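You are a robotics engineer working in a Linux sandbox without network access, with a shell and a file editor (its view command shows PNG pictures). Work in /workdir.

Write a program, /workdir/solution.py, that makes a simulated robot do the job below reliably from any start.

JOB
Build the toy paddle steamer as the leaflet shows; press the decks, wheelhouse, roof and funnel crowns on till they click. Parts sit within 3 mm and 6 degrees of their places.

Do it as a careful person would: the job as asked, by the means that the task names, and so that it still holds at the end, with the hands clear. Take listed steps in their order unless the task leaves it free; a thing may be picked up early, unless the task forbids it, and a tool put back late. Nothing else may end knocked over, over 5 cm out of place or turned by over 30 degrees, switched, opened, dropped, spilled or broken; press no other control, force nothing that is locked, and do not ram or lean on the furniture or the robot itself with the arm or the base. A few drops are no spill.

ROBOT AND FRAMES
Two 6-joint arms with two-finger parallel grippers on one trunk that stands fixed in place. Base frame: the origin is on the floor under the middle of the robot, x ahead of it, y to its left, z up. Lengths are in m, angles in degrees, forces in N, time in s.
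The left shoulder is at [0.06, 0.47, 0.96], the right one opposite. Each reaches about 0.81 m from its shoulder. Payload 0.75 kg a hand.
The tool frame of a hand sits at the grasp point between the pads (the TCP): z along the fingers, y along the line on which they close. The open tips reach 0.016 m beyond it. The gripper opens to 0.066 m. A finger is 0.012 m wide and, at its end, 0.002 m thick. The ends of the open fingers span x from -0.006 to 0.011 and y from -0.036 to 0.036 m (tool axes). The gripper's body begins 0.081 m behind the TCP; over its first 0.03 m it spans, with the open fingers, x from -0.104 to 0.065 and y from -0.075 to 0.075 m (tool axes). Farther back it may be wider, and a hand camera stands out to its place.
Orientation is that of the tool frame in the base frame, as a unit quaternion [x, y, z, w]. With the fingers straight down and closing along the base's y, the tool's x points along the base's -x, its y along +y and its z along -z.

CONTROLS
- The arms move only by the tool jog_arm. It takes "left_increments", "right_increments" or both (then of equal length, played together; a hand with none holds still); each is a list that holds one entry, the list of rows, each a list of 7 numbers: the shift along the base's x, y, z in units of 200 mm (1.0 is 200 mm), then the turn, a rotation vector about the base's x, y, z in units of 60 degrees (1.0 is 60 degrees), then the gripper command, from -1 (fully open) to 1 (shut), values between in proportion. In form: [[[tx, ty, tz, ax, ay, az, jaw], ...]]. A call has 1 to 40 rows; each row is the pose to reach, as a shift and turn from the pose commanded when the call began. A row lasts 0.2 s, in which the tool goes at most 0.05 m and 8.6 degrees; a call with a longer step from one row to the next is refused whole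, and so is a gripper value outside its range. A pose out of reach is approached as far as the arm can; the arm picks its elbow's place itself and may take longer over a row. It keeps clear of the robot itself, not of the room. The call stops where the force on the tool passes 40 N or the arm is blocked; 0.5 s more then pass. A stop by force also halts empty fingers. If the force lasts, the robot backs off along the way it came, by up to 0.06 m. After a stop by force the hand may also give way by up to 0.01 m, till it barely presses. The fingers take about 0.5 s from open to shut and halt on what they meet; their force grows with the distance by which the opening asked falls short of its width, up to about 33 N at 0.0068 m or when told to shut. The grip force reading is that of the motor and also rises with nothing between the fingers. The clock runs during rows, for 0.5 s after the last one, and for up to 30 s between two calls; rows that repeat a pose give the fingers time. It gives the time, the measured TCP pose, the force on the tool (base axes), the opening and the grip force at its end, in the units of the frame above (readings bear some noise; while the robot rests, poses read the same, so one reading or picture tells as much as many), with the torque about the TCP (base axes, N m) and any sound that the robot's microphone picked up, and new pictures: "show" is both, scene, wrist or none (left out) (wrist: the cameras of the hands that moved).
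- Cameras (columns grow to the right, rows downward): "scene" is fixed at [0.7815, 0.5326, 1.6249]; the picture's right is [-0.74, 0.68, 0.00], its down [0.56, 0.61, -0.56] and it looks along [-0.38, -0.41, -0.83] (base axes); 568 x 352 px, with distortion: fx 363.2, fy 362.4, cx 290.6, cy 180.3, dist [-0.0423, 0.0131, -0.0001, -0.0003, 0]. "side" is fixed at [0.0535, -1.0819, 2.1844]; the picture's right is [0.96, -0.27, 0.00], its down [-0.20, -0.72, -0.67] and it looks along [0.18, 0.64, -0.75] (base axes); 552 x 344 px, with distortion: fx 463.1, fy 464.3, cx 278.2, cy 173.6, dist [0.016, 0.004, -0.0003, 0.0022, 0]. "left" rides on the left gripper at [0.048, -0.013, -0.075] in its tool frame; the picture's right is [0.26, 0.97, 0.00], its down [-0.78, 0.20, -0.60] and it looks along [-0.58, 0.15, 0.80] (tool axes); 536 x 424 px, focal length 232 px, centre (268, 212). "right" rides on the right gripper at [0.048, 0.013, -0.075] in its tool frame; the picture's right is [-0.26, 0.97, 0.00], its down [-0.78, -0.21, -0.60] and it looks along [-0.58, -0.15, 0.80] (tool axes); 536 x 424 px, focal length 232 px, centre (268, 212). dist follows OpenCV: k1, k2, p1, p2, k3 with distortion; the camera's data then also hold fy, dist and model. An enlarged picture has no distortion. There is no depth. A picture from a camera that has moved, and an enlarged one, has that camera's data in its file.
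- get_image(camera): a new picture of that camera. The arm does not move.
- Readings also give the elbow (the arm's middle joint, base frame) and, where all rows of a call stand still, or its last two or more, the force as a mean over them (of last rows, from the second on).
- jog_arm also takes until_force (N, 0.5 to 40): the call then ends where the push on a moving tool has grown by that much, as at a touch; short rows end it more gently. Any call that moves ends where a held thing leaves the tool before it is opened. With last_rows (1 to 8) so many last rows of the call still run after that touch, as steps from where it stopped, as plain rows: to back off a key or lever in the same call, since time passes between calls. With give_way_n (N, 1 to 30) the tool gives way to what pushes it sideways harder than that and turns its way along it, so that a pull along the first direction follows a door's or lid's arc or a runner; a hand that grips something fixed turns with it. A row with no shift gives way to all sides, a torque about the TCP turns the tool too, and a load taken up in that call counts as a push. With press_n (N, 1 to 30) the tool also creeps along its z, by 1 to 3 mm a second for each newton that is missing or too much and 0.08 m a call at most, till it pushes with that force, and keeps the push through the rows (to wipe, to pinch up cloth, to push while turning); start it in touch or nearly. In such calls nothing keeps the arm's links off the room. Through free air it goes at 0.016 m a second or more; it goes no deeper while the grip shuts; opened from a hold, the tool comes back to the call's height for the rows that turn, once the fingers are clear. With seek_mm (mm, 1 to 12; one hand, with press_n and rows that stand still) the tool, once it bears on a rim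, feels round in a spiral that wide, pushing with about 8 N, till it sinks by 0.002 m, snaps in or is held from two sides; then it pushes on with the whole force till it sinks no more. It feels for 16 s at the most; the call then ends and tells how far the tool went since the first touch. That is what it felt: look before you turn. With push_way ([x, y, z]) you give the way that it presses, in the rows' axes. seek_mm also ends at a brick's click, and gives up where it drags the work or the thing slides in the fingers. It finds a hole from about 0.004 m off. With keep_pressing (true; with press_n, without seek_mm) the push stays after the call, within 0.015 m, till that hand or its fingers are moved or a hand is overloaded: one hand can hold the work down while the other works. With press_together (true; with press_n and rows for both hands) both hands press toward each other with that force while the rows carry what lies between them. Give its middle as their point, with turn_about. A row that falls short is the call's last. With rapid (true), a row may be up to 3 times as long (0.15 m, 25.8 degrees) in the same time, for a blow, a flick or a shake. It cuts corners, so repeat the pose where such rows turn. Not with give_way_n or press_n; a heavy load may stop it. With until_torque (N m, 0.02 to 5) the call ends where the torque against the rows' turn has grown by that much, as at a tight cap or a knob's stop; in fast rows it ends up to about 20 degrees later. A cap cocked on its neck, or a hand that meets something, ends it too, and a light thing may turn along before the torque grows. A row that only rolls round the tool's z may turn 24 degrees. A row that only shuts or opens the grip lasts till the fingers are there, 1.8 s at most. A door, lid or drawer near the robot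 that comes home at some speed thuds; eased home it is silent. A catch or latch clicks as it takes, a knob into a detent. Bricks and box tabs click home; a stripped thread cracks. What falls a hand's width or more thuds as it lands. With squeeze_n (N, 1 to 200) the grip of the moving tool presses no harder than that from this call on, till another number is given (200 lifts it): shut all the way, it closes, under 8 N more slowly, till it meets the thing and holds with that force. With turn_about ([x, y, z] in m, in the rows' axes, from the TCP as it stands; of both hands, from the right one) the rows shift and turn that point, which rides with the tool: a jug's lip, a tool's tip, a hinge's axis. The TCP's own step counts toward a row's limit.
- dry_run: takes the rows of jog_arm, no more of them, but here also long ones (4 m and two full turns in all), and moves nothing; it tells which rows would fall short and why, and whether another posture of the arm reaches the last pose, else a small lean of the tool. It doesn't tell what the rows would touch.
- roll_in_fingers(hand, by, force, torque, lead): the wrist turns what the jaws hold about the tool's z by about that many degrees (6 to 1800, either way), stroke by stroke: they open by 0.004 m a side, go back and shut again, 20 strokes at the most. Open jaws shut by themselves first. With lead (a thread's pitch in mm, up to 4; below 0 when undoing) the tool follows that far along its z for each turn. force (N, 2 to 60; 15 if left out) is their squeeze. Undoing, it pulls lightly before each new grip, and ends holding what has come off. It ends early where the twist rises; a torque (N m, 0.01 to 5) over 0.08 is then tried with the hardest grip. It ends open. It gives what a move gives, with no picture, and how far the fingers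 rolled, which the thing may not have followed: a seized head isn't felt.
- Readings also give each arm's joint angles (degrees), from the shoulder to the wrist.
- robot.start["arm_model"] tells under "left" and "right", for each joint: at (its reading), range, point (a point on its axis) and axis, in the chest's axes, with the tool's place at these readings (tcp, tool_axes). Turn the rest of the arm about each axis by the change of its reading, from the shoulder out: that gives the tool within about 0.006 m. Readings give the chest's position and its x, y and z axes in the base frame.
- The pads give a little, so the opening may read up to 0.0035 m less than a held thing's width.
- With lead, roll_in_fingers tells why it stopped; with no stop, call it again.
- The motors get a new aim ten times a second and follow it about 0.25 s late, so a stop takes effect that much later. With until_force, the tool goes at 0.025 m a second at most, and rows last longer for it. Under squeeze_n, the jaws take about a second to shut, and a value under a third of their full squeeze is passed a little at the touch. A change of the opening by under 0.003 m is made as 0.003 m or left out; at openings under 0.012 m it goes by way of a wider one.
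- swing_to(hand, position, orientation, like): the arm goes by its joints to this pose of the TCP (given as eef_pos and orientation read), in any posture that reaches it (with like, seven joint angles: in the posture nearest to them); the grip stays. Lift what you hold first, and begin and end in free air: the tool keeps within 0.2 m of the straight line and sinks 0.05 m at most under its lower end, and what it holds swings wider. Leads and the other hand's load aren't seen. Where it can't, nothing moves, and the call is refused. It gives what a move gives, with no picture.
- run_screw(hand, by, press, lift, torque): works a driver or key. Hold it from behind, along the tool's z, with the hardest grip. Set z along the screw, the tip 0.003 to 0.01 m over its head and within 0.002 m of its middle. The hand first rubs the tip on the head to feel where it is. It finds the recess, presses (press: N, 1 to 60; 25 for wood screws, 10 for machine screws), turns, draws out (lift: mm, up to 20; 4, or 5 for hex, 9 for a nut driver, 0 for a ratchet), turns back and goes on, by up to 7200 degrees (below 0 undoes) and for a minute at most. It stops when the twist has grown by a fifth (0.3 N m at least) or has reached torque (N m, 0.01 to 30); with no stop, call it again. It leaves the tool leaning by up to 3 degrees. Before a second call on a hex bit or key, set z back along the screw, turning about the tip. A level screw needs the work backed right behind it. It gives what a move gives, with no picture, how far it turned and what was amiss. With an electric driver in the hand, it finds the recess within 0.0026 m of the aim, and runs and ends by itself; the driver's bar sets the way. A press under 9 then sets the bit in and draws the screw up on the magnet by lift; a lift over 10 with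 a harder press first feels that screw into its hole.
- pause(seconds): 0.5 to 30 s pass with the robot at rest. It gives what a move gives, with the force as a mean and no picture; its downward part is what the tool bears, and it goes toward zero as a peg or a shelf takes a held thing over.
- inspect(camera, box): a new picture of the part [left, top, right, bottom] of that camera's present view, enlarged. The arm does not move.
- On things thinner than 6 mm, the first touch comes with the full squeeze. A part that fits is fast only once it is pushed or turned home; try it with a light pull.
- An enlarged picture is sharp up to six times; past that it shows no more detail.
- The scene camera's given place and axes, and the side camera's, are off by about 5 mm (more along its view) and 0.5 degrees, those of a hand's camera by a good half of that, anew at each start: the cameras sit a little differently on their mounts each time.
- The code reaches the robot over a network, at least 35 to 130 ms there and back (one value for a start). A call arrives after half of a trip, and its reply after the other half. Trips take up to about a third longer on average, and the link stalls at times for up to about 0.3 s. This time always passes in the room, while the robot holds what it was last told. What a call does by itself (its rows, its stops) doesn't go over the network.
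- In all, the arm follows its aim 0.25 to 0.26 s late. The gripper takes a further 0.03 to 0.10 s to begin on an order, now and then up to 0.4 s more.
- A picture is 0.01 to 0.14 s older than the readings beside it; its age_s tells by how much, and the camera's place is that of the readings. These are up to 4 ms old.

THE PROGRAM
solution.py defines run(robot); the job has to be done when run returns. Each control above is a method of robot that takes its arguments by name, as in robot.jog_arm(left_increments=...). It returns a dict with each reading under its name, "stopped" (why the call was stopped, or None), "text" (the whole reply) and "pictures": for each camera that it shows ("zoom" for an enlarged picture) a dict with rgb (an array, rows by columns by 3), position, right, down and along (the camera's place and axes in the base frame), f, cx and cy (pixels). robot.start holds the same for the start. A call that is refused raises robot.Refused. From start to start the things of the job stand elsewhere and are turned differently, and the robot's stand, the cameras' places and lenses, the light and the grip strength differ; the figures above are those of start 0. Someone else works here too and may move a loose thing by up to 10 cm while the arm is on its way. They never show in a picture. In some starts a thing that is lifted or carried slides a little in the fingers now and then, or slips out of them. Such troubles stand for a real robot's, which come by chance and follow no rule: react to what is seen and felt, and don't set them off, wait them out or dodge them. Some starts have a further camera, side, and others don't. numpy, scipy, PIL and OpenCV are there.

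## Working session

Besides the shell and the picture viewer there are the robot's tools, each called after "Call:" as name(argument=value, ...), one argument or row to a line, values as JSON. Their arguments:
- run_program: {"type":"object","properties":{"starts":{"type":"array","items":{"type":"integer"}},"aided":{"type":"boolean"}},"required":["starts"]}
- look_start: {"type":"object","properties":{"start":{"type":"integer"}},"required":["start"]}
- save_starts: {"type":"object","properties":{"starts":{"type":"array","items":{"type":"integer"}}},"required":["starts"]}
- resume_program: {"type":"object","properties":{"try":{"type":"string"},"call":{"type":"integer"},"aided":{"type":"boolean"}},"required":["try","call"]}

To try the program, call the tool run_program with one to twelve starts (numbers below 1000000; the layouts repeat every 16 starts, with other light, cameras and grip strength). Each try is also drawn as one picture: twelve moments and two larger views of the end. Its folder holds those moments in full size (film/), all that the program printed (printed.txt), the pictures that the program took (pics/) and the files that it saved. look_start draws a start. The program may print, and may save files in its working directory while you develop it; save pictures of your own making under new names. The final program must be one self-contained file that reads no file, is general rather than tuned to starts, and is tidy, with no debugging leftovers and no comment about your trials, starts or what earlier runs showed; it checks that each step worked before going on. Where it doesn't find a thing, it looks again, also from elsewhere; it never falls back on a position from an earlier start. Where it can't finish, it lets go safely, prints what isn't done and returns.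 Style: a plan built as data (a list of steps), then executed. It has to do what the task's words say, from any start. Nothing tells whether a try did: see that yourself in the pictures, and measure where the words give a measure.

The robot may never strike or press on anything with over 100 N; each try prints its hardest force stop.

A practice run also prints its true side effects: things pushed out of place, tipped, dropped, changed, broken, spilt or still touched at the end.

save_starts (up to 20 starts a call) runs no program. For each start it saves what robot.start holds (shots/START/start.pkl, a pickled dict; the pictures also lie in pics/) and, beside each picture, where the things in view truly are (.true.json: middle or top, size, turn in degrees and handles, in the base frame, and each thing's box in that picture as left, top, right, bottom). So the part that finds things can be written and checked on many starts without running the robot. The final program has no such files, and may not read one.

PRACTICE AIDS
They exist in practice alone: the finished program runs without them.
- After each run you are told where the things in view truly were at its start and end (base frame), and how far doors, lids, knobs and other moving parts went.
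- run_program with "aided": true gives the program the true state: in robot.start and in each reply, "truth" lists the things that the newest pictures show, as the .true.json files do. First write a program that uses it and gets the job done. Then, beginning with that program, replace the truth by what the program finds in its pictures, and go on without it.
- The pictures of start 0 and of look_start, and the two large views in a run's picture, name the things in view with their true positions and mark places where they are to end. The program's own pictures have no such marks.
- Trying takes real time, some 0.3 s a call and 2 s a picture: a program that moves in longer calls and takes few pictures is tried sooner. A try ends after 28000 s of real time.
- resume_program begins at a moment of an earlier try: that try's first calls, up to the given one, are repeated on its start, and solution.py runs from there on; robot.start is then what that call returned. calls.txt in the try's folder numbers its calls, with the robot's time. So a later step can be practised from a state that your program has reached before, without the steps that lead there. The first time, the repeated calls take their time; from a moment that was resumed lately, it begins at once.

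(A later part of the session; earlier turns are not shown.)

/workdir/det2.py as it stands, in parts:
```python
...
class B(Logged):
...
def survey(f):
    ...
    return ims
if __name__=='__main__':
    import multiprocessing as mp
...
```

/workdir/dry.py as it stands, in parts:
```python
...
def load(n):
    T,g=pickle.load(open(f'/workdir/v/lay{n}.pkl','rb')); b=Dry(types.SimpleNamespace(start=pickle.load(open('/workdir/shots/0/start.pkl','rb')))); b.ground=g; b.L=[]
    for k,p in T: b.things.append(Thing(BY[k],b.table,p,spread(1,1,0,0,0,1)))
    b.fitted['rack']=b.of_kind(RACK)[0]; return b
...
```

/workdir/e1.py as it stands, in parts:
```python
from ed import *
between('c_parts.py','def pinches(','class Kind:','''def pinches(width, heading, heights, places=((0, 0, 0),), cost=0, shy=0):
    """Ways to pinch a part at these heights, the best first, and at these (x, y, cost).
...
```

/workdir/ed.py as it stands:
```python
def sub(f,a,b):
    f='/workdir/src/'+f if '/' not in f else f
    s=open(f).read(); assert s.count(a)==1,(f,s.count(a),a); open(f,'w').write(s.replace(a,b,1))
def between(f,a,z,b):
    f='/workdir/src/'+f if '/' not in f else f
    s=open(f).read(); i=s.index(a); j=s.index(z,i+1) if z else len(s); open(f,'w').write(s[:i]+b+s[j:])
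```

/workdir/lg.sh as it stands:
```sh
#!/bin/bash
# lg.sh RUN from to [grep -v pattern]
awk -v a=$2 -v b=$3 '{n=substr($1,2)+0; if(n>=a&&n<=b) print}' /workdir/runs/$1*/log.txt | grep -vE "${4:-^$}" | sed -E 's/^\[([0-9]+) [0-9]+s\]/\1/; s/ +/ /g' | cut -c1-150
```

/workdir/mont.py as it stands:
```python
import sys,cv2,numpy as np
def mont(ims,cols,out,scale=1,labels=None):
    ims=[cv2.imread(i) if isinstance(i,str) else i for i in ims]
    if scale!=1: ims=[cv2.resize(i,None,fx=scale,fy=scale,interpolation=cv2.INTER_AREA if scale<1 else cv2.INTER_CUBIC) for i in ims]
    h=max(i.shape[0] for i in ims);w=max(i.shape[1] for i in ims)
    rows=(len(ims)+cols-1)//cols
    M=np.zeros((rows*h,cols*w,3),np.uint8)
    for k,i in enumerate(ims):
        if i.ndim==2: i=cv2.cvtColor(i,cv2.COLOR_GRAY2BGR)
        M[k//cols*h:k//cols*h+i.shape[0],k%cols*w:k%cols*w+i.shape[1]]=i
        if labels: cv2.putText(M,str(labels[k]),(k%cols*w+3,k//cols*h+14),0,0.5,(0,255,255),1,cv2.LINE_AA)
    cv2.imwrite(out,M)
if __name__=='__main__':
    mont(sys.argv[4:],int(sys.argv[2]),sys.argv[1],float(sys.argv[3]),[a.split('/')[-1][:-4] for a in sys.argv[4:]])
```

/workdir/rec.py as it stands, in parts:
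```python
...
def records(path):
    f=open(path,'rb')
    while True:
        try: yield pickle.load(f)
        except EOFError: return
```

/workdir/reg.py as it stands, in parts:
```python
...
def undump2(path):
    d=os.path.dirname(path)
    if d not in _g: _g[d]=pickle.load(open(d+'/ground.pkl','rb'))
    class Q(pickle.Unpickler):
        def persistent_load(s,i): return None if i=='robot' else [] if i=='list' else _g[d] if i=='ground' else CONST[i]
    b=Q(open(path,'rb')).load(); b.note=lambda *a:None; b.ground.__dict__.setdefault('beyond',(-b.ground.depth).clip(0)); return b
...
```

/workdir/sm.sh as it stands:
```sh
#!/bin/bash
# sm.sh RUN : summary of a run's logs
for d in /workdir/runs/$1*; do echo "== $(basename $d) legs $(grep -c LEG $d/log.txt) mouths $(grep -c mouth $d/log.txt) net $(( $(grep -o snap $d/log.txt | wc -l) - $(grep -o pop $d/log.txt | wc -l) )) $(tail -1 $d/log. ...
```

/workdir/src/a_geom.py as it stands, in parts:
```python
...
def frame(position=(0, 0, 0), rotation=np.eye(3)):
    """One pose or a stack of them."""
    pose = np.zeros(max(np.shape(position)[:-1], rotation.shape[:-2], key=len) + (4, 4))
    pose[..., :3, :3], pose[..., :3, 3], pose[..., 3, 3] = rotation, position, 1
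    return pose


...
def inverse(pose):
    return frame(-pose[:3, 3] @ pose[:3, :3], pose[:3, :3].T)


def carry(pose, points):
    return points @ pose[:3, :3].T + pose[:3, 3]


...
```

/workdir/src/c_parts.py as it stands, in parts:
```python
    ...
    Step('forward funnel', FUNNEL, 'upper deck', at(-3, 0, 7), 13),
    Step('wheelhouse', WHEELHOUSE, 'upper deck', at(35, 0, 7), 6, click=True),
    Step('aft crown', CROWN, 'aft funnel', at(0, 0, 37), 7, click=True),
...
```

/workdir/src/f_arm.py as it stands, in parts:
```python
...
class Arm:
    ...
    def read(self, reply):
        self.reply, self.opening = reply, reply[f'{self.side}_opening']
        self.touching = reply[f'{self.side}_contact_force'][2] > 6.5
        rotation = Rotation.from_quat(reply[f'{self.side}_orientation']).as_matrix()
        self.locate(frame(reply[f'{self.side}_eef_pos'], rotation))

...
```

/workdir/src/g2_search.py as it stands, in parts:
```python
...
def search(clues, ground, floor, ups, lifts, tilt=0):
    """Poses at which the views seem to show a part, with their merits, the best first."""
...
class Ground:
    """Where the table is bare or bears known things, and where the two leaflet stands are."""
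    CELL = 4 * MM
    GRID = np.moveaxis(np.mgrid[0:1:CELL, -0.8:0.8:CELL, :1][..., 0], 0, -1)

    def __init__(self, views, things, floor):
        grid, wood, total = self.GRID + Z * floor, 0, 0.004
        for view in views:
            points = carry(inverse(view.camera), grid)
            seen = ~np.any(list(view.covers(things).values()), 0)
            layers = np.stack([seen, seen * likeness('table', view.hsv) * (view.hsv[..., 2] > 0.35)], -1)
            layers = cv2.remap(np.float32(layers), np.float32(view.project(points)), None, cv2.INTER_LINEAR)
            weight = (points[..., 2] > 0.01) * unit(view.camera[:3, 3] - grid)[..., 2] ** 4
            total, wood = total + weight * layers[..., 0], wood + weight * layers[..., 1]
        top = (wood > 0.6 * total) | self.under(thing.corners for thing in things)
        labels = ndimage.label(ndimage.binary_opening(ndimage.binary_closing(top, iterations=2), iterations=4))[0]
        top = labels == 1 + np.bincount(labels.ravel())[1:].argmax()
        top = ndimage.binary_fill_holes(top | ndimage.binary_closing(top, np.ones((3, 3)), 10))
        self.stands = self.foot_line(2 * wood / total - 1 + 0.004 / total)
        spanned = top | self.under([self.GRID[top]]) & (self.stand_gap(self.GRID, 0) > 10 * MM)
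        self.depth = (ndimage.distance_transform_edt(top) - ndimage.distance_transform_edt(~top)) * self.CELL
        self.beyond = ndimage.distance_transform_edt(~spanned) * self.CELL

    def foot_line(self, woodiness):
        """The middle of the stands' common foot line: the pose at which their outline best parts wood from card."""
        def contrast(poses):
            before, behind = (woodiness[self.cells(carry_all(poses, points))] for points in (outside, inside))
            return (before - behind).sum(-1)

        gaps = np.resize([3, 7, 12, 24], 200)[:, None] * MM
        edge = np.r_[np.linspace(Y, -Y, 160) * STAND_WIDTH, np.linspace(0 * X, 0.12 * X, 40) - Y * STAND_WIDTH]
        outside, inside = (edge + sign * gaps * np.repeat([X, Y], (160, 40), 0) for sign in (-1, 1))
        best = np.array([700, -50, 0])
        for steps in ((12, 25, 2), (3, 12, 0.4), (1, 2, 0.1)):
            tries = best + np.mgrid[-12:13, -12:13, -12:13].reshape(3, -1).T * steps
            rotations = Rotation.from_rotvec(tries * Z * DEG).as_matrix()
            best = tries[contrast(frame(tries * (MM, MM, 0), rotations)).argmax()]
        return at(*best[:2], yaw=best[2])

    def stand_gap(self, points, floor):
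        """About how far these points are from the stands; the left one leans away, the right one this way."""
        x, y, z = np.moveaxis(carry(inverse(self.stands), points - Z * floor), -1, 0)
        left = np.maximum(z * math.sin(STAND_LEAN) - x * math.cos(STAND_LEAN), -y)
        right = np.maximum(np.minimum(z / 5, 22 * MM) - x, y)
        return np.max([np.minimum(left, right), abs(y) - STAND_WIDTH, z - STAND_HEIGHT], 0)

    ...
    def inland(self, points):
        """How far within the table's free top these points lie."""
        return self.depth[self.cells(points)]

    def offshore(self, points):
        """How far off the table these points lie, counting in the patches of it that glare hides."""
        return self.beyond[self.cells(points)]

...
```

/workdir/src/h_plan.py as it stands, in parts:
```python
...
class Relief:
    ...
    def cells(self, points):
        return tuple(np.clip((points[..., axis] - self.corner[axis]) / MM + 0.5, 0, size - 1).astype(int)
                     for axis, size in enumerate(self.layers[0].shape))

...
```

```bash
cd /workdir && ./lg.sh 064_start107 690 830 "adopt|approach" | cut -c1-170 | head -110
```

```text
695 look wheelhouse 0.98 d0.5/0.1
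696 grip 36.7 38.0
698 look wheelhouse 0.97 d0.3/0.2
698 inhand [ 0.8 0.1 0.2 -0.1 0. 0.1]
700 look hull 0.82 d0.8/0.2; upper deck 0.86 d0.5/0.0; wheelhouse 0.88 d0.2/0.8
702 look hull 0.75 d0.4/0.1; upper deck 0.78 d0.1/0.1; wheelhouse 0.98 d0.2/0.7
706 look hull 0.90 d0.4/0.2; upper deck 0.90 d0.0/0.0; wheelhouse 0.97 d0.0/0.1
710 mouth [ 0.2 -0.1 6.6]
711 down 3.3 [ 0.9 -0.1 5.7] F [-1.2, -1.1, 0.6] 
712 down 0.0 [ 1.3 -1. 4.5] F [-0.4, -0.5, 7.0] 
713 push 8 [0.2 0.4 1.5] F [0.9, 2.1, 2.0] 
714 push 8 [-0.4 1.1 0.7] F [2.4, 2.9, 4.6] 
715 push 15 [-0.7 1.4 0.5] F [3.4, 3.5, 12.9] 
716 push 22 [-1. 1.6 0.8] F [3.5, 6.4, 15.9] 
717 push 28 [-1.1 1.8 0.7] F [2.2, 5.2, 19.3] 
718 push 3 [-1.7 2.6 2.1] F [-3.0, -3.6, 0.6] 
723 look hull 0.88 d0.3/0.0; upper deck 0.80 d0.1/0.0; wheelhouse 0.95 d1.2/0.5
728 tamp 8 [0.2 0.9 0.4] F [0.6, 1.4, 7.0] 
729 tamp 15 [ 0.5 0.1 -0.1] F [2.6, 3.4, 13.9] 
730 tamp 22 [ 0.6 -0.9 0.2] F [0.7, 1.6, 15.5] 
731 tamp 28 [ 0.6 -1. 0.1] F [1.3, 3.5, 21.8] 
732 tamp 33 [ 0.6 -1.1 0.1] F [2.9, 6.1, 23.1] 
733 tamp 38 [ 0.6 -1.3 0.1] F [3.7, 8.6, 29.2] 
734 tamp 3 [ 0.1 -1. 0.6] F [0.2, 0.6, 3.9] 
738 look hull 0.90 d0.3/0.1; upper deck 0.81 d0.1/0.0; wheelhouse 0.96 d0.2/0.2
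745 tamp 8 [-0.8 -1.4 0.8] F [-0.6, -0.7, 2.5] 
746 tamp 15 [-0.2 -2.5 0.4] F [1.3, 2.0, 12.8] 
747 tamp 22 [-0.4 -2.7 0.5] F [3.1, 5.0, 15.6] 
748 tamp 28 [-0.4 -2.8 0.4] F [5.8, 8.6, 24.2] 
749 tamp 33 [-0.7 -3.3 0.4] F [0.7, 2.2, 24.5] 
750 tamp 38 [-0.6 -3.5 0.3] F [4.3, 9.4, 30.2] 
751 tamp 3 [-0.8 -3.4 0.5] F [1.2, 0.2, 5.0] 
754 look hull 0.88 d0.8/0.1; upper deck 0.82 d0.1/0.0; wheelhouse 0.96 d0.1/0.1
759 tamp 8 [1.1 0.2 0.4] F [2.4, 2.2, 8.7] 
760 tamp 15 [ 1.1 -1.4 -0. ] F [2.7, 3.4, 13.1] 
761 tamp 22 [ 1.2 -1.6 -0. ] F [2.5, 3.7, 18.7] 
762 tamp 28 [ 1.2 -1.8 -0. ] F [3.8, 6.3, 23.9] 
763 tamp 33 [ 1.6 -1.8 0.3] F [3.5, 5.7, 28.2] 
764 tamp 38 [ 1.6 -2. 0.3] F [7.5, 11.0, 32.1] 
765 tamp 3 [ 1.3 -1. 0.6] F [1.8, 3.5, 5.6] 
766 MISHAP the wheelhouse does not click
788 hunt []
788 LEG wheelhouse -> wheelhouse left cost 7.2 tilt 5/5 skew 0 pinch [ 0. -0. 12.] spare [16. 16.] [0.38 0.05] [0.38 0.05] real 1180 cpu 105 rss 763
790 look hull 0.94 d0.4/0.0; upper deck 0.86 d0.1/0.1; wheelhouse 0.97 d0.3/0.1
792 look hull 0.92 d0.2/0.0; upper deck 0.83 d0.1/0.0; wheelhouse 0.98 d0.2/0.1
796 look hull 0.92 d0.2/0.1; upper deck 0.85 d0.1/0.0; wheelhouse 0.99 d0.1/0.1
797 grip 37.1 38.0
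798 down 0.0 [-0.3 0.2 1.2] F [0.5, 1.4, 6.3] 
799 push 8 [-0.1 0.1 1.1] F [1.6, -1.6, 10.7] 
800 push 15 [0.2 0.2 1.1] F [1.4, -2.6, 11.7] 
801 push 22 [0.3 0.3 0.8] F [3.4, -4.4, 17.7] 
802 push 28 [ 0.3 0.1 -0.3] F [3.8, -5.5, 22.2] {'heard': 'snap'}
803 push 3 [ 0.2 0.3 -0.4] F [1.8, -2.7, 6.0] 
806 look hull 0.92 d0.1/0.1; upper deck 0.84 d0.1/0.0; wheelhouse 0.99 d0.5/1.1
806 PLACED wheelhouse wheelhouse [-0.4 -0. 0.1] [-0. 0.2 1.1]
806 LEG crown -> aft crown right cost 6.1 tilt 5/5 skew 0 pinch [-0. 0. 5.] spare [16. 16.] [ 0.37 -0.18] [ 0.4 -0.02] real 1209 cpu 106 rss 763
809 look crown 0.93 d1.3/0.1
811 look crown 0.91 d0.3/0.1
816 look crown 0.86 d0.2/0.0
817 grip 24.5 26.0
819 look crown 0.79 d0.2/1.6
819 inhand [ 0.1 0.5 -0.4 -1.6 -0.1 -0.1]
821 look hull 0.72 d1.1/0.1; funnel 0.75 d0.3/0.2; crown 0.69 d0.5/0.7
823 look hull 0.96 d0.5/0.2; funnel 0.99 d0.2/0.1; crown 0.83 d0.2/0.2
826 look hull 0.96 d0.3/0.1; funnel 0.99 d0.1/0.1; crown 0.86 d0.1/0.1
829 mouth [-0.1 0. 8. ]
830 down 4.0 [-0. -0.1 5.1] F [0.1, 0.4, 1.5] 
```

```bash
cd /workdir && python - <<'EOF'
import glob,re,collections
S=collections.defaultdict(list)
for d in sorted(glob.glob('runs/0[4-6]*/log.txt')):
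    cur=None
    for l in open(d):
        if m:=re.search(r'LEG (.*?) -> (.*?) (left|right)',l): cur=m[1]; tamps=0
        if 'tamp 8 ' in l: tamps+=1
        if 'snap' in l or 'pop' in l:
            m=re.search(r'\]\s+(\w+) (\S+).*F \[(.*?)\]',l); S[cur].append((m[1][0]+m[2][:2].strip('.[')+"'"*max(tamps-1,0)+('!' if 'pop' in l else '')))
for k,v in S.items(): print(k,sorted(collections.Counter(v).items()))
EOF
```

```text
main deck [('p15', 1), ('p22', 22), ('p28', 28), ('p33', 4)]
upper deck [('p22', 1), ('p28', 39), ('p33', 11)]
wheelhouse [('p22', 15), ('p28', 32), ('p3', 1), ('t33', 2), ("t33'", 1)]
crown [('d0!', 1), ('p15!', 1), ('p22', 36), ('p28', 55), ('p28!', 2), ('p3', 4), ('p8', 1), ('t22', 3), ('t28', 4), ('t3', 1), ('t33!', 1)]
roof [('p22', 13), ('p28', 32), ('p33', 5), ('t28', 1)]
```

```bash
cd /workdir && python - <<'EOF'
from ed import *
sub('c_parts.py',"at(35, 0, 7), 6, click=True),","at(35, 0, 7), 6, click=True, force=35),")
EOF
```

```text
(no output)
```

Call:
run_program(
  starts=[104,111,117,119,124],
)

```text
start 104: the program ran to its end; ended at 1197 s after 1039 calls; force stops 0; side effects: none; picture: runs/065_start104/film.png
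truly, at the start (base frame, m): boat hull middle [0.503, -0.08, 0.756], turned -85.0 degrees; ballast bar middle [0.339, 0.041, 0.739], turned 92.0 degrees; clockwork motor middle [0.365, -0.225, 0.742], turned 170.0 degrees; paddle wheel middle [0.398, -0.07, 0.755], turned -71.0 degrees; deck pillar middle [0.325, 0.316, 0.752], turned 150.0 degrees; deck pillar middle [0.464, 0.113, 0.752], turned -101.0 degrees; deck pillar middle [0.304, 0.096, 0.752], turned 12.0 degrees; deck pillar middle [0.38, 0.074, 0.752], turned 89.0 degrees; boat funnel middle [0.44, -0.378, 0.754], turned -77.0 degrees; boat funnel middle [0.376, -0.166, 0.754], turned 161.0 degrees; boat saloon middle [0.463, 0.282, 0.744], turned 87.0 degrees; boat mast middle [0.406, 0.287, 0.783], turned -90.0 degrees; boat flag middle [0.578, 0.078, 0.741], turned -72.0 degrees; life ring middle [0.407, 0.157, 0.761], turned -90.0 degrees; main deck middle [0.542, 0.22, 0.74], turned -96.0 degrees; funnel crown middle [0.372, -0.34, 0.738], turned 56.0 degrees
truly, at the end (base frame, m): boat hull middle [0.406, -0.033, 0.756], turned 148.0 degrees; clockwork motor middle [0.453, -0.063, 0.746], turned -32.0 degrees; paddle wheel middle [0.511, -0.099, 0.759], turned 148.0 degrees; deck pillar middle [0.354, -0.023, 0.781], turned 27.0 degrees; deck pillar middle [0.374, 0.008, 0.781], turned 130.0 degrees; boat funnel middle [0.417, -0.04, 0.823], turned 134.0 degrees; boat funnel middle [0.446, -0.058, 0.823], turned -76.0 degrees; boat saloon middle [0.414, -0.038, 0.78], turned -32.0 degrees; boat mast middle [0.328, 0.015, 0.801], turned -15.0 degrees; boat flag middle [0.339, 0.008, 0.839], turned 148.0 degrees; life ring middle [0.306, 0.029, 0.772], turned -159.0 degrees; main deck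 middle [0.41, -0.036, 0.768], turned 148.0 degrees; funnel crown middle [0.446, -0.058, 0.845], turned -92.0 degrees; funnel crown middle [0.417, -0.04, 0.845], turned -13.0 degrees; upper deck middle [0.414, -0.039, 0.804], turned 148.0 degrees; wheelhouse middle [0.385, -0.02, 0.813], turned 149.0 degrees

start 111: the program ran to its end; ended at 878 s after 810 calls; force stops 0; side effects: none; picture: runs/065_start111/film.png
truly, at the start (base frame, m): boat hull middle [0.509, -0.033, 0.758], turned -88.0 degrees; ballast bar middle [0.39, 0.019, 0.741], turned -171.0 degrees; clockwork motor middle [0.33, 0.081, 0.744], turned 86.0 degrees; paddle wheel middle [0.378, -0.057, 0.757], turned -78.0 degrees; deck pillar middle [0.311, 0.212, 0.754], turned 122.0 degrees; deck pillar middle [0.295, 0.159, 0.754], turned 32.0 degrees; deck pillar middle [0.417, 0.117, 0.754], turned -79.0 degrees; deck pillar middle [0.446, -0.011, 0.754], turned -42.0 degrees; boat funnel middle [0.589, -0.117, 0.756], turned -22.0 degrees; boat funnel middle [0.446, -0.267, 0.756], turned -176.0 degrees; boat saloon middle [0.473, 0.314, 0.747], turned -103.0 degrees; boat mast middle [0.401, 0.3, 0.785], turned -88.0 degrees; boat flag middle [0.481, 0.204, 0.743], turned 174.0 degrees; life ring middle [0.407, 0.17, 0.763], turned -88.0 degrees; main deck middle [0.551, 0.235, 0.742], turned 92.0 degrees; funnel crown middle [0.424, -0.312, 0.74], turned -60.0 degrees
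truly, at the end (base frame, m): boat hull middle [0.388, -0.064, 0.758], turned 140.0 degrees; ballast bar middle [0.364, -0.043, 0.745], turned -40.0 degrees; clockwork motor middle [0.431, -0.1, 0.748], turned -40.0 degrees; paddle wheel middle [0.483, -0.144, 0.761], turned -40.0 degrees; deck pillar middle [0.338, -0.047, 0.783], turned -121.0 degrees; deck pillar middle [0.453, -0.094, 0.783], turned -66.0 degrees; deck pillar middle [0.363, -0.018, 0.783], turned -95.0 degrees; deck pillar middle [0.428, -0.123, 0.783], turned 17.0 degrees; boat funnel middle [0.398, -0.072, 0.825], turned -24.0 degrees; boat funnel middle [0.423, -0.094, 0.825], turned 96.0 degrees; boat saloon middle [0.395, -0.071, 0.783], turned -40.0 degrees; boat mast middle [0.317, -0.005, 0.803], turned -4.0 degrees; boat flag middle [0.328, -0.013, 0.841], turned 140.0 degrees; life ring middle [0.297, 0.012, 0.774], turned 175.0 degrees; main deck middle [0.392, -0.067, 0.77], turned 140.0 degrees; funnel crown middle [0.423, -0.094, 0.847], turned -120.0 degrees

start 117: the program ran to its end; ended at 931 s after 798 calls; force stops 0; side effects: none; picture: runs/065_start117/film.png
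truly, at the start (base frame, m): boat hull middle [0.507, -0.119, 0.765], turned -104.0 degrees; ballast bar middle [0.559, -0.207, 0.748], turned 66.0 degrees; clockwork motor middle [0.445, -0.292, 0.751], turned 110.0 degrees; paddle wheel middle [0.387, -0.139, 0.765], turned -77.0 degrees; deck pillar middle [0.521, 0.121, 0.761], turned -75.0 degrees; deck pillar middle [0.43, 0.033, 0.761], turned 108.0 degrees; deck pillar middle [0.458, -0.081, 0.761], turned 75.0 degrees; deck pillar middle [0.354, 0.143, 0.761], turned -180.0 degrees; boat funnel middle [0.376, -0.329, 0.763], turned 169.0 degrees; boat funnel middle [0.424, -0.434, 0.763], turned 131.0 degrees; boat saloon middle [0.35, 0.051, 0.754], turned -101.0 degrees; boat mast middle [0.475, 0.25, 0.792], turned -101.0 degrees; boat flag middle [0.568, 0.108, 0.75], turned -33.0 degrees; life ring middle [0.45, 0.123, 0.77], turned -101.0 degrees; main deck middle [0.615, 0.176, 0.749], turned 92.0 degrees; funnel crown middle [0.284, -0.219, 0.747], turned 25.0 degrees
truly, at the end (base frame, m): boat hull middle [0.396, -0.129, 0.765], turned 141.0 degrees; ballast bar middle [0.371, -0.109, 0.752], turned -39.0 degrees; paddle wheel middle [0.491, -0.208, 0.768], turned -39.0 degrees; deck pillar middle [0.37, -0.083, 0.79], turned -87.0 degrees; deck pillar middle [0.461, -0.159, 0.79], turned 13.0 degrees; deck pillar middle [0.437, -0.188, 0.79], turned 10.0 degrees; deck pillar middle [0.345, -0.113, 0.79], turned -115.0 degrees; boat funnel middle [0.432, -0.16, 0.832], turned -70.0 degrees; boat funnel middle [0.405, -0.138, 0.832], turned -5.0 degrees; boat saloon middle [0.403, -0.135, 0.79], turned 141.0 degrees; boat mast middle [0.324, -0.071, 0.81], turned -84.0 degrees; boat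 flag middle [0.335, -0.08, 0.848], turned 140.0 degrees; life ring middle [0.304, -0.054, 0.781], turned -152.0 degrees; main deck middle [0.399, -0.132, 0.778], turned 141.0 degrees; funnel crown middle [0.432, -0.16, 0.854], turned 97.0 degrees; funnel crown middle [0.405, -0.138, 0.854], turned -137.0 degrees

start 119: the program ran to its end; ended at 959 s after 838 calls; force stops 0; side effects: none; picture: runs/065_start119/film.png
truly, at the start (base frame, m): boat hull middle [0.467, 0.041, 0.756], turned -91.0 degrees; ballast bar middle [0.54, 0.149, 0.739], turned 88.0 degrees; clockwork motor middle [0.31, 0.111, 0.742], turned -151.0 degrees; paddle wheel middle [0.37, -0.023, 0.755], turned -74.0 degrees; deck pillar middle [0.421, 0.4, 0.752], turned -17.0 degrees; deck pillar middle [0.395, 0.156, 0.752], turned -79.0 degrees; deck pillar middle [0.255, 0.369, 0.752], turned 18.0 degrees; deck pillar middle [0.554, 0.07, 0.752], turned 136.0 degrees; boat funnel middle [0.363, 0.045, 0.754], turned 171.0 degrees; boat funnel middle [0.555, 0.006, 0.754], turned 166.0 degrees; boat saloon middle [0.442, 0.327, 0.745], turned -88.0 degrees; boat mast middle [0.372, 0.383, 0.783], turned -90.0 degrees; boat flag middle [0.294, 0.368, 0.741], turned 72.0 degrees; life ring middle [0.373, 0.253, 0.761], turned -90.0 degrees; main deck middle [0.514, 0.385, 0.74], turned 98.0 degrees; funnel crown middle [0.553, -0.428, 0.738], turned -112.0 degrees
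truly, at the end (base frame, m): boat hull middle [0.373, 0.029, 0.756], turned -140.0 degrees; ballast bar middle [0.348, 0.009, 0.743], turned 40.0 degrees; clockwork motor middle [0.416, 0.065, 0.746], turned 40.0 degrees; paddle wheel middle [0.468, 0.109, 0.759], turned -140.0 degrees; deck pillar middle [0.414, 0.088, 0.781], turned 7.0 degrees; deck pillar middle [0.438, 0.059, 0.781], turned 54.0 degrees; deck pillar middle [0.348, -0.017, 0.781], turned 100.0 degrees; deck pillar middle [0.324, 0.012, 0.781], turned 160.0 degrees; boat funnel middle [0.409, 0.059, 0.823], turned -167.0 degrees; boat funnel middle [0.383, 0.038, 0.823], turned -131.0 degrees; boat saloon middle [0.381, 0.036, 0.781], turned 40.0 degrees; boat mast middle [0.302, -0.03, 0.801], turned 97.0 degrees; boat flag middle [0.312, -0.022, 0.839], turned -141.0 degrees; life ring middle [0.282, -0.046, 0.772], turned 63.0 degrees; main deck middle [0.377, 0.032, 0.768], turned -140.0 degrees; funnel crown middle [0.409, 0.059, 0.845], turned -142.0 degrees

start 124: the program ran to its end; ended at 1011 s after 834 calls; force stops 0; side effects: boat ballast on the floor; picture: runs/065_start124/film.png
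truly, at the start (base frame, m): boat hull middle [0.53, 0.02, 0.764], turned -88.0 degrees; ballast bar middle [0.361, 0.063, 0.747], turned -9.0 degrees; clockwork motor middle [0.612, -0.029, 0.75], turned 118.0 degrees; paddle wheel middle [0.425, -0.055, 0.764], turned -101.0 degrees; deck pillar middle [0.395, 0.188, 0.76], turned 163.0 degrees; deck pillar middle [0.468, 0.429, 0.76], turned 79.0 degrees; deck pillar middle [0.332, 0.272, 0.76], turned 97.0 degrees; deck pillar middle [0.3, 0.115, 0.76], turned 150.0 degrees; boat funnel middle [0.405, -0.264, 0.762], turned -115.0 degrees; boat funnel middle [0.603, -0.393, 0.762], turned -75.0 degrees; boat saloon middle [0.482, 0.357, 0.753], turned -92.0 degrees; boat mast middle [0.413, 0.358, 0.791], turned -87.0 degrees; boat flag middle [0.499, 0.22, 0.749], turned -147.0 degrees; life ring middle [0.42, 0.228, 0.769], turned -87.0 degrees; main deck middle [0.563, 0.295, 0.749], turned -90.0 degrees; funnel crown middle [0.603, -0.151, 0.747], turned 105.0 degrees
truly, at the end (base frame, m): 
Stopped: dev limit. Not done: ballast, main deck, paddle wheel, saloon, aft port pillar, aft starboard pillar, forward port pillar, forward starboard pillar, upper deck, aft funnel, forward funnel, wheelhouse, aft crown, forward crown, roof, mast, life ring, flag.
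```

```bash
cd /workdir && ./sm.sh 065 10; grep -E "LEG" runs/065_start124/log.txt | cut -c1-150 | head
```

```text
== 065_start104 legs 27 mouths 27 net 6 [1038 1193s] PLACED flag flag [0.3 0.3 1.6] [-0.3  0.   0.1]
[220 272s] MISHAP stopped in row 10 (left hand): the held thing left the tool; the commanded pose is now the measured one
[242 286s] GONE pillar [np.float64(0.04897883629767975), np.float64(0.23504257925418318), np.float64(0.4850013455072248), np.float
[242 286s] hunt ['pillar']
[266 313s] hunt ['pillar']
[276 328s] hunt ['pillar']
[300 349s] hunt ['pillar']
[497 589s] MISHAP no pillar is to be seen
[519 606s] hunt []
[535 634s] MISHAP the rack is not where it was
[568 664s] hunt []
== 065_start111 legs 23 mouths 23 net 6 [809 874s] PLACED flag flag [0.4 0.3 1.7] [-0.2  0.1  0.1]
== 065_start117 legs 24 mouths 23 net 6 [797 926s] PLACED flag flag [-0.5  0.2  0.6] [ 0.5  0.8 -0.8]
[69 87s] MISHAP the paddle wheel is not where it was
[90 102s] hunt []
== 065_start119 legs 22 mouths 25 net 6 [837 954s] PLACED flag flag [0.  0.  0.4] [-0.4  0.3 -1. ]
== 065_start124 legs 8 mouths 6 net 0 [833 992s] MISHAP no ballast is to be seen
[117 142s] MISHAP the ballast is not where it was put
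[138 158s] hunt ['ballast']
[162 182s] hunt ['ballast']
[172 204s] hunt ['ballast']
[196 231s] hunt ['ballast']
[307 382s] MISHAP no ballast is to be seen
[328 398s] hunt ['ballast']
[352 420s] hunt []
[355 437s] MISHAP the ballast is not where it was
[376 454s] GONE wheelhouse [np.float64(0.5641554748225104), np.float64(0.4923311759337784)]
[67 51s] LEG paddle wheel -> table right cost 7.0 tilt 7/7 skew 0 pinch [ 4.  9. -0.] spare [16. 16.] [ 0.43 -0.06] [ 0.5  -0.47] real 198 cpu 64 rss 
[89 106s] LEG ballast -> table left cost 7.5 tilt 5/5 skew 0 pinch [ 0. -0.  7.] spare [16. 16.] [0.37 0.07] [0.45 0.56] real 238 cpu 67 rss 733
[196 231s] LEG hull -> table left cost 19.3 tilt 20/20 skew 0 pinch [-25. -31.  19.] spare [16. 16.] [0.51 0.05] [ 0.39 -0.06] real 378 cpu 118 rss 85
[220 275s] LEG hull -> hull right cost 6.7 tilt 5/5 skew 0 pinch [10. 31. 19.] spare [16. 16.] [ 0.46 -0.08] [ 0.39 -0.05] real 408 cpu 119 rss 855
[247 312s] LEG motor -> table right cost 32.1 tilt 40/40 skew 0 pinch [ 0.  0. 10.] spare [16. 16.] [ 0.61 -0.03] [ 0.53 -0.6 ] real 440 cpu 120 rss 8
[272 342s] LEG motor -> motor right cost 10.4 tilt 5/5 skew 0 pinch [ 0.  0. 12.] spare [16. 10.] [ 0.53 -0.61] [ 0.45 -0.07] real 465 cpu 121 rss 855
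[352 420s] LEG ballast -> ballast left cost 30.9 tilt 58/20 skew 5 pinch [ 0. -0.  9.] spare [17. 10.] [ 0.3  -0.08] [ 0.4  -0.01] real 551 cpu 138 rs
[745 892s] LEG ballast -> table right cost 37.3 tilt 36/45 skew 0 pinch [0. 0. 7.] spare [16. 16.] [ 0.3  -0.05] [ 0.49 -0.61] real 1081 cpu 335 rss 1
```

```bash
cd /workdir && ./lg.sh 065_start124 98 118 | cut -c1-150; cat > t1.py <<'EOF'
from reg import *
from mont import mont
b=undump2('runs/065_start124/s/L89.pkl'); g=b.ground
im=np.dstack([(g.depth>0)*120+(g.depth>.03)*80,(g.beyond==0)*120,0*g.depth]).astype(np.uint8)
for t in b.things: im[g.cells(t.corners)]=(0,0,255)
im[g.cells(np.array([.45,.56,0]))]=255
im=cv2.resize(im[::-1,::-1],(536,335),interpolation=0); im=np.pad(im,((0,89),(0,0),(0,0)))
N=[int(m[1]) for m in re.finditer(r'\[(\d+) \d+s\]   look',open('runs/065_start124/log.txt').read()) if 99<int(m[1])<118]
R=[o['pictures']['left']['rgb'][...,::-1] for i,(n,k,o) in zip(range(135),records('runs/065_start124/rec.pkl')) if n=='get_image' and k['camera']=='left']
mont([im]+[cv2.resize(cv2.imread(f'runs/065_start124/o/{n}.jpg'),(536,424)) for n in N[-2:]]+[np.ascontiguousarray(R[k]) for k in (3,7,9)],3,'v/a.png')
EOF
python t1.py
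```

```text
98 approach 8 2 [ 1. -0.1 2.5] 
99 approach 0 2 [ 0.8 -0.2 2.8] 
100 approach 0 0.7 [0.7 0.6 0.3] 
101 approach 0 0 [-0.1 -0. -0.1] 
102 look ballast 0.89 d0.3/0.1
103 grip 17.3 18.0
105 look ballast 0.91 d0.6/0.5
105 inhand [ 0.7 -0.1 0. 0.4 0.2 -0.2]
107 approach 11 2 [ 1.6 -0.2 2.9] 
108 look ballast 0.92 d0.2/0.4
109 approach 5 2 [ 0.1 -0.2 2.7] 
110 approach 5 0.7 [-1.4 -0.9 -0.4] 
111 approach 5 0 [ 0.3 -0.3 -0.7] 
112 look ballast 0.92 d0.0/0.1
113 approach 2 2 [0.6 0.2 2.8] 
113 mouth [0.6 0.2 4.3]
114 down 0.0 [0.7 0.6 0.2] F [0.0, -0.2, 0.2] 
117 look ballast 0.54 d1.4/5.3
117 PLACED table ballast [0. 0. 0.] [0. 0. 0.]
117 MISHAP the ballast is not where it was put
```

View /workdir/v/a.png

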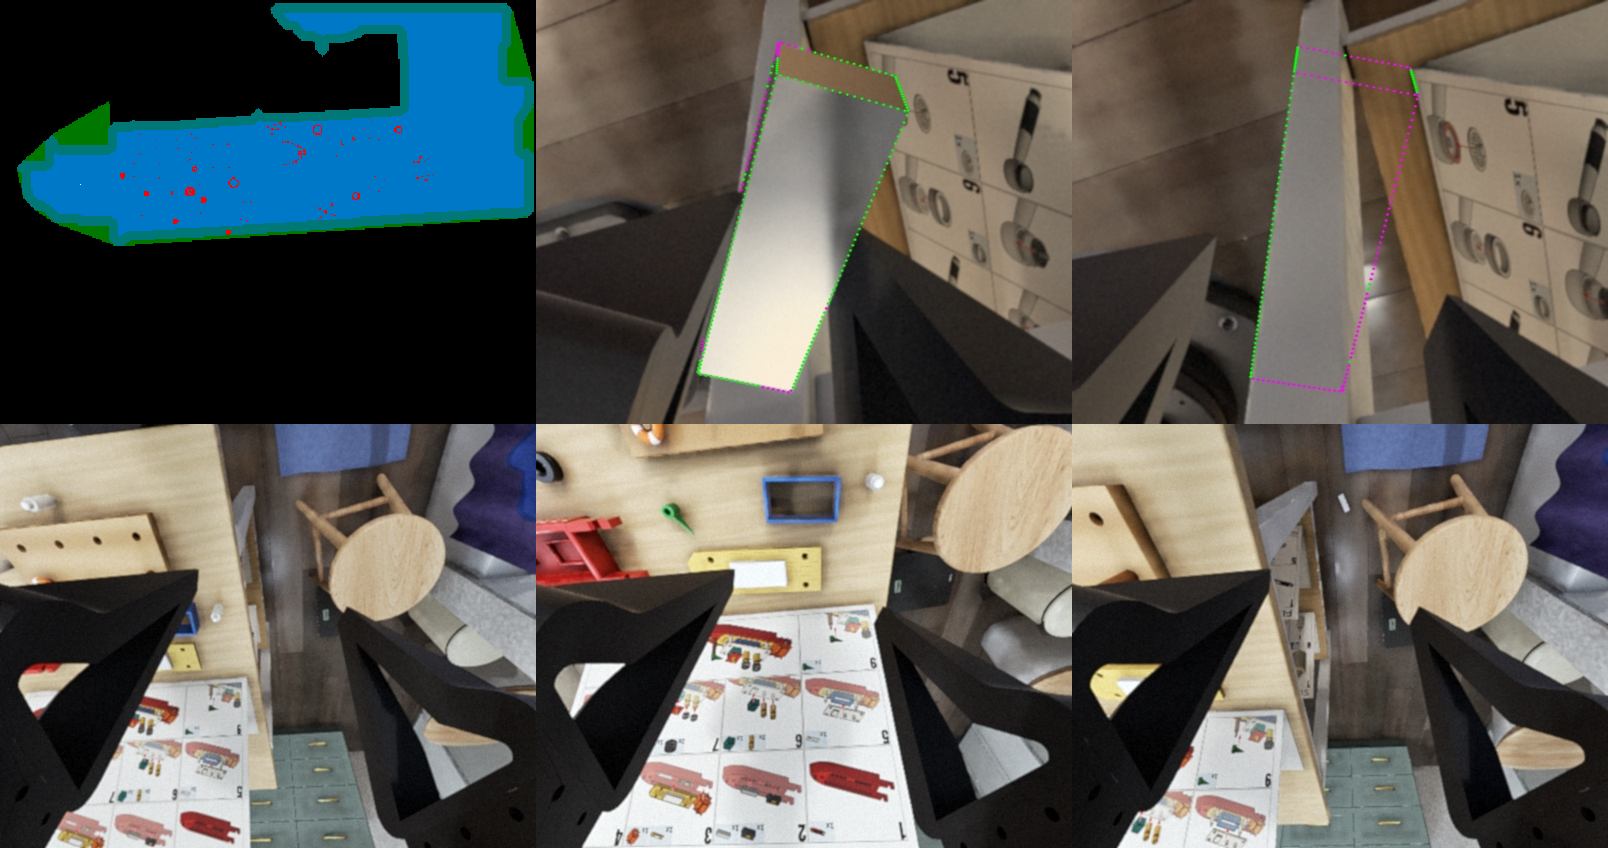

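```bash
cd /workdir; cat > t1.py <<'EOF'
from reg import *
from mont import mont
F={int(p.split('start')[1].split('/')[0]):p for p in sorted(glob.glob('runs/0[4-6]*/s/ground.pkl'))}
ims=[];L=[]
for s in sorted(F,key=lambda s:(s%16,s)):
    g=pickle.load(open(F[s],'rb'))
    if not hasattr(g,'stands') or np.shape(g.stands)!=(4,4): continue
    P=np.moveaxis(np.mgrid[.3:-.6:-.008,.8:-.8:-.008,:1][...,0],0,-1); d=g.inland(carry(g.stands,P))
    im=np.dstack([(d>0)*200]*3).astype(np.uint8); im[:,[46,154]]=(0,0,255); im[[37,75]]=(0,0,255); im[:,0]=im[0]=(255,0,0); ims.append(im); L.append(f'{s%16}:{s}')
mont(ims,8,'v/a.png',1,L)
EOF
python t1.py
```

```text
(no output)
```

View /workdir/v/a.png

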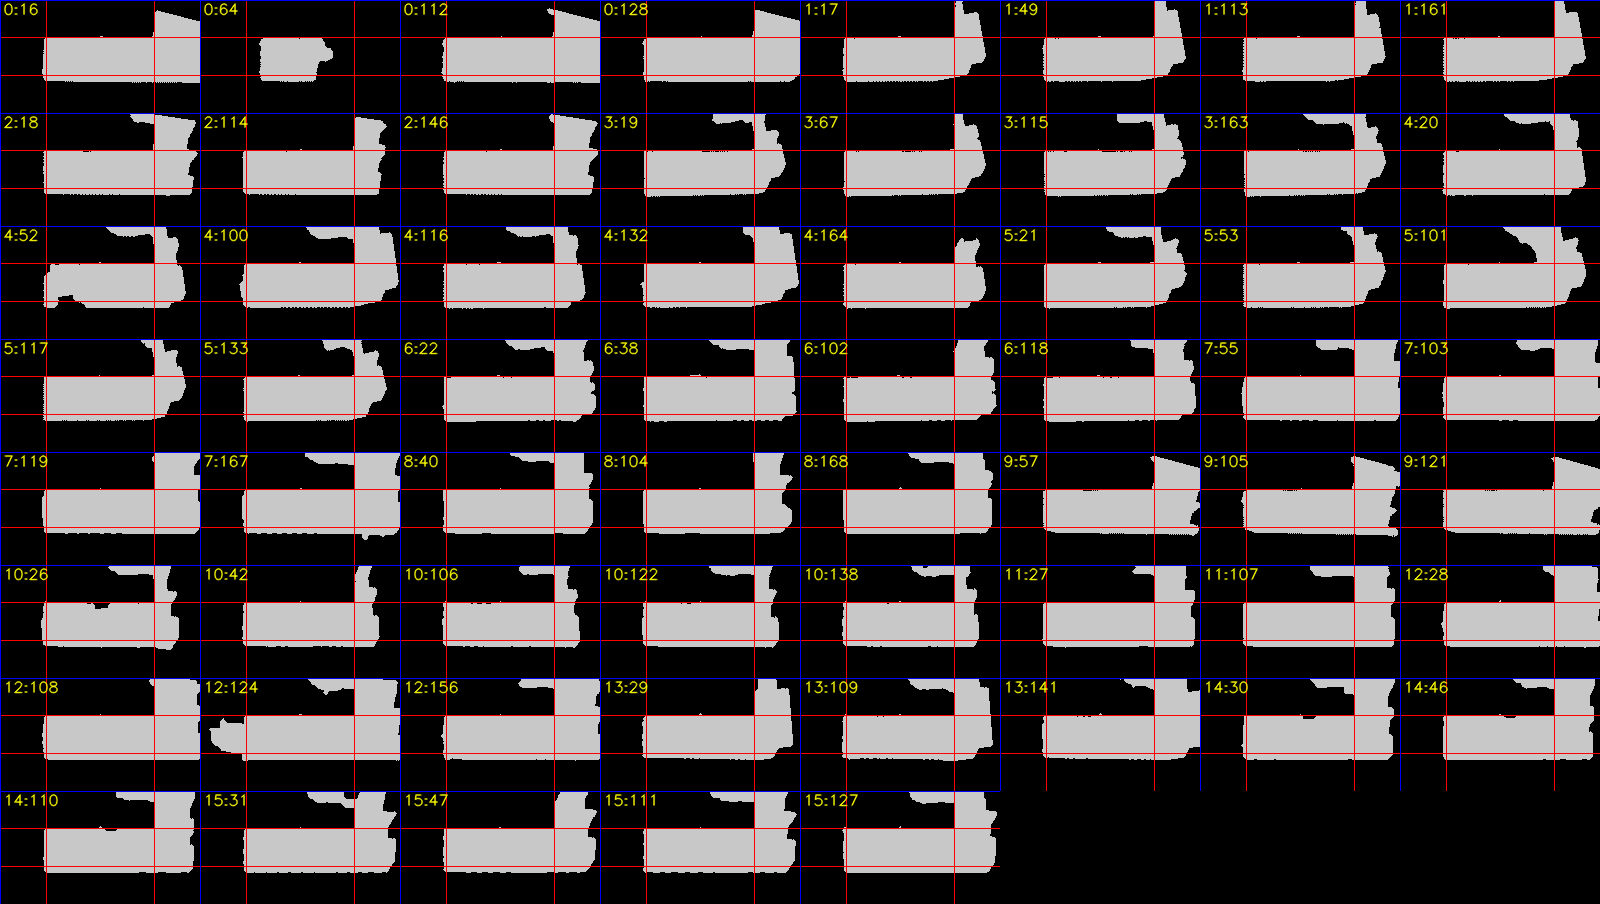

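```bash
cd /workdir && python - <<'EOF'
from ed import *
between('g2_search.py',"        top = (wood > 0.6 * total)","    def foot_line",'''        woodiness = 2 * wood / total - 1 + 0.004 / total
        self.stands = self.foot_line(woodiness)
        near, left, right = (self.short_of_edge(woodiness, ends, outward) for ends, outward in (
            ([(-0.2, -0.4, 0), (-0.2, 0.4, 0)], -X), ([(-0.3, 0.38, 0), (0, 0.38, 0)], Y),
            ([(-0.3, -0.48, 0), (0, -0.48, 0)], -Y)))
        spanned = near & left & (self.stand_gap(self.GRID, 0) > 0)
        top = spanned & right
        self.depth = (ndimage.distance_transform_edt(top) - ndimage.distance_transform_edt(~top)) * self.CELL
        self.beyond = ndimage.distance_transform_edt(~spanned) * self.CELL

''')
sub('g2_search.py','''    def stand_gap(self''','''    def short_of_edge(self, woodiness, ends, outward):
        """The cells short of where the wood stops most sharply, going outward from a line in the stands' frame."""
        lines = np.linspace(*ends) + np.arange(-5, 75)[:, None, None] * self.CELL * outward
        profile = woodiness[self.cells(carry(self.stands, lines))].mean(1)
        reach = np.correlate(profile, np.repeat([1, -1], 5)).argmax() * self.CELL
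        self.rims = getattr(self, 'rims', []) + [round((reach + ends[0] @ outward) / MM), round(float(np.correlate(profile, np.repeat([1, -1], 5)).max()), 1)]  # DEV
        return (carry(inverse(self.stands), self.GRID) - ends[0]) @ outward < reach - self.CELL / 2

    def stand_gap(self''')
sub('g2_search.py','"""Where the table is bare or bears known things, and where the two leaflet stands are."""','"""Where the two leaflet stands are, and the straight edges of the table around them."""')
sub('g2_search.py','"""How far off the table these points lie, counting in the patches of it that glare hides."""','"""How far off the table these points lie, counting in its right end, which runs out of view."""')
EOF
sed -n '/^class Ground/,/def stand_gap/p' src/g2_search.py | sed -n 14,32p
cat > t1.py <<'EOF'
from det2 import *
class Stop(Exception): pass
def stop(s,*a): raise Stop(s)
B.find_boat=stop
def one(f):
    try: survey(f)
    except Stop as e: g=e.args[0].ground; return f'{f[4:]} {g.rims}'
    except Exception as e: return f'{f} {type(e).__name__}'
if __name__=='__main__':
    import multiprocessing as mp
    F={int(p.split('start')[1].split('/')[0]):p.split('/')[1] for p in sorted(glob.glob('runs/0[4-6]*/log.txt')) if 'stock' in open(p).read()}
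    print(' | '.join(mp.Pool(2).map(one,[F[s] for s in sorted(F,key=lambda s:(s%16,s))])).replace('start','').replace(',',''))
EOF
time python t1.py
```

```text
            total, wood = total + weight * layers[..., 0], wood + weight * layers[..., 1]
        woodiness = 2 * wood / total - 1 + 0.004 / total
        self.stands = self.foot_line(woodiness)
        near, left, right = (self.short_of_edge(woodiness, ends, outward) for ends, outward in (
            ([(-0.2, -0.4, 0), (-0.2, 0.4, 0)], -X), ([(-0.3, 0.38, 0), (0, 0.38, 0)], Y),
            ([(-0.3, -0.48, 0), (0, -0.48, 0)], -Y)))
        spanned = near & left & (self.stand_gap(self.GRID, 0) > 0)
        top = spanned & right
        self.depth = (ndimage.distance_transform_edt(top) - ndimage.distance_transform_edt(~top)) * self.CELL
        self.beyond = ndimage.distance_transform_edt(~spanned) * self.CELL

    def foot_line(self, woodiness):
        """The middle of the stands' common foot line: the pose at which their outline best parts wood from card."""
        def contrast(poses):
            before, behind = (woodiness[self.cells(carry_all(poses, points))] for points in (outside, inside))
            return (before - behind).sum(-1)

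        gaps = np.resize([3, 7, 12, 24], 200)[:, None] * MM
        edge = np.r_[np.linspace(Y, -Y, 160) * STAND_WIDTH, np.linspace(0 * X, 0.12 * X, 40) - Y * STAND_WIDTH]
16 [356 5.4 468 6.3 668 0.5] | 64 [352 5.6 468 6.0 760 0.4] | 112 [356 5.3 468 5.7 760 0.4] | 128 [360 5.3 472 6.5 756 0.4] | 17 [352 7.5 448 7.3 680 0.8] | 49 [344 7.1 440 7.1 680 1.0] | 113 [352 7.2 444 7.7 680 1.0] | 161 [348 7.0 444 7.0 680 1.1] | 18 [344 7.7 472 8.1 644 0.8] | 114 [340 6.8 460 5.8 620 0.5] | 146 [344 7.3 472 7.7 648 0.6] | 19 [356 4.7 456 4.1 680 0.8] | 67 [352 4.6 452 4.3 688 0.8] | 115 [356 4.0 448 4.5 684 0.9] | 163 [356 4.6 456 4.4 672 0.8] | 20 [348 6.0 468 4.8 668 0.9] | 52 [368 3.7 480 3.7 672 0.8] | 100 [340 7.0 472 4.7 760 0.8] | 116 [360 5.6 476 5.6 660 0.7] | 132 [340 6.2 476 4.8 760 0.9] | 164 [360 6.4 480 5.8 664 0.7] | 21 [344 6.0 468 6.9 564 0.8] | 53 [348 6.2 472 7.6 656 0.9] | 101 [340 5.9 468 6.4 672 0.8] | 117 [344 5.8 468 7.3 560 0.9] | 133 [340 6.1 472 7.0 672 0.8] | 22 [356 8.1 444 7.2 704 0.6] | 102 [352 8.2 444 7.5 704 0.7] | 118 [360 8.5 448 7.2 692 0.6] | 55 [352 7.7 464 5.7 748 0.5] | 103 [352 7.7 464 5.4 688 0.4] | 119 [348 7.9 464 4.7 688 0.4] | 167 [348 7.8 464 4.8 700 0.3] | 40 [348 5.4 480 5.2 704 0.3] | 104 [352 5.3 484 5.6 608 0.8] | 168 [348 5.1 484 5.0 644 0.3] | 57 [348 6.1 460 7.6 760 0.8] | 105 [348 5.8 456 6.7 712 1.6] | 121 [348 5.6 460 7.9 748 0.7] | 26 [352 5.3 480 5.3 504 0.4] | 106 [352 7.0 468 5.8 540 0.4] | 122 [356 6.8 472 5.3 520 0.4] | 138 [360 6.9 476 6.4 556 0.4] | 27 [348 6.4 468 5.3 672 0.6] | 107 [356 7.2 472 5.1 712 0.4] | 28 [352 7.5 468 6.0 728 0.3] | 108 [352 7.5 468 5.8 756 0.3] | 124 [348 7.6 464 4.5 724 0.3] | 156 [344 7.1 464 5.1 688 0.4] | 29 [336 7.2 464 6.2 732 0.6] | 109 [336 6.8 464 6.1 612 0.6] | 141 [340 7.7 468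 6.4 704 0.5] | 30 [364 4.7 424 6.1 640 0.8] | 46 [360 5.1 420 5.8 700 0.4] | 110 [360 4.8 424 5.8 704 0.5] | 31 [352 7.6 500 6.8 672 0.4] | 47 [348 7.3 492 7.1 684 0.5] | 111 [344 7.2 492 6.6 636 0.5] | 127 [344 7.4 488 5.8 664 0.3]
real	1m25.608s
user	2m14.743s
sys	0m19.881s
```

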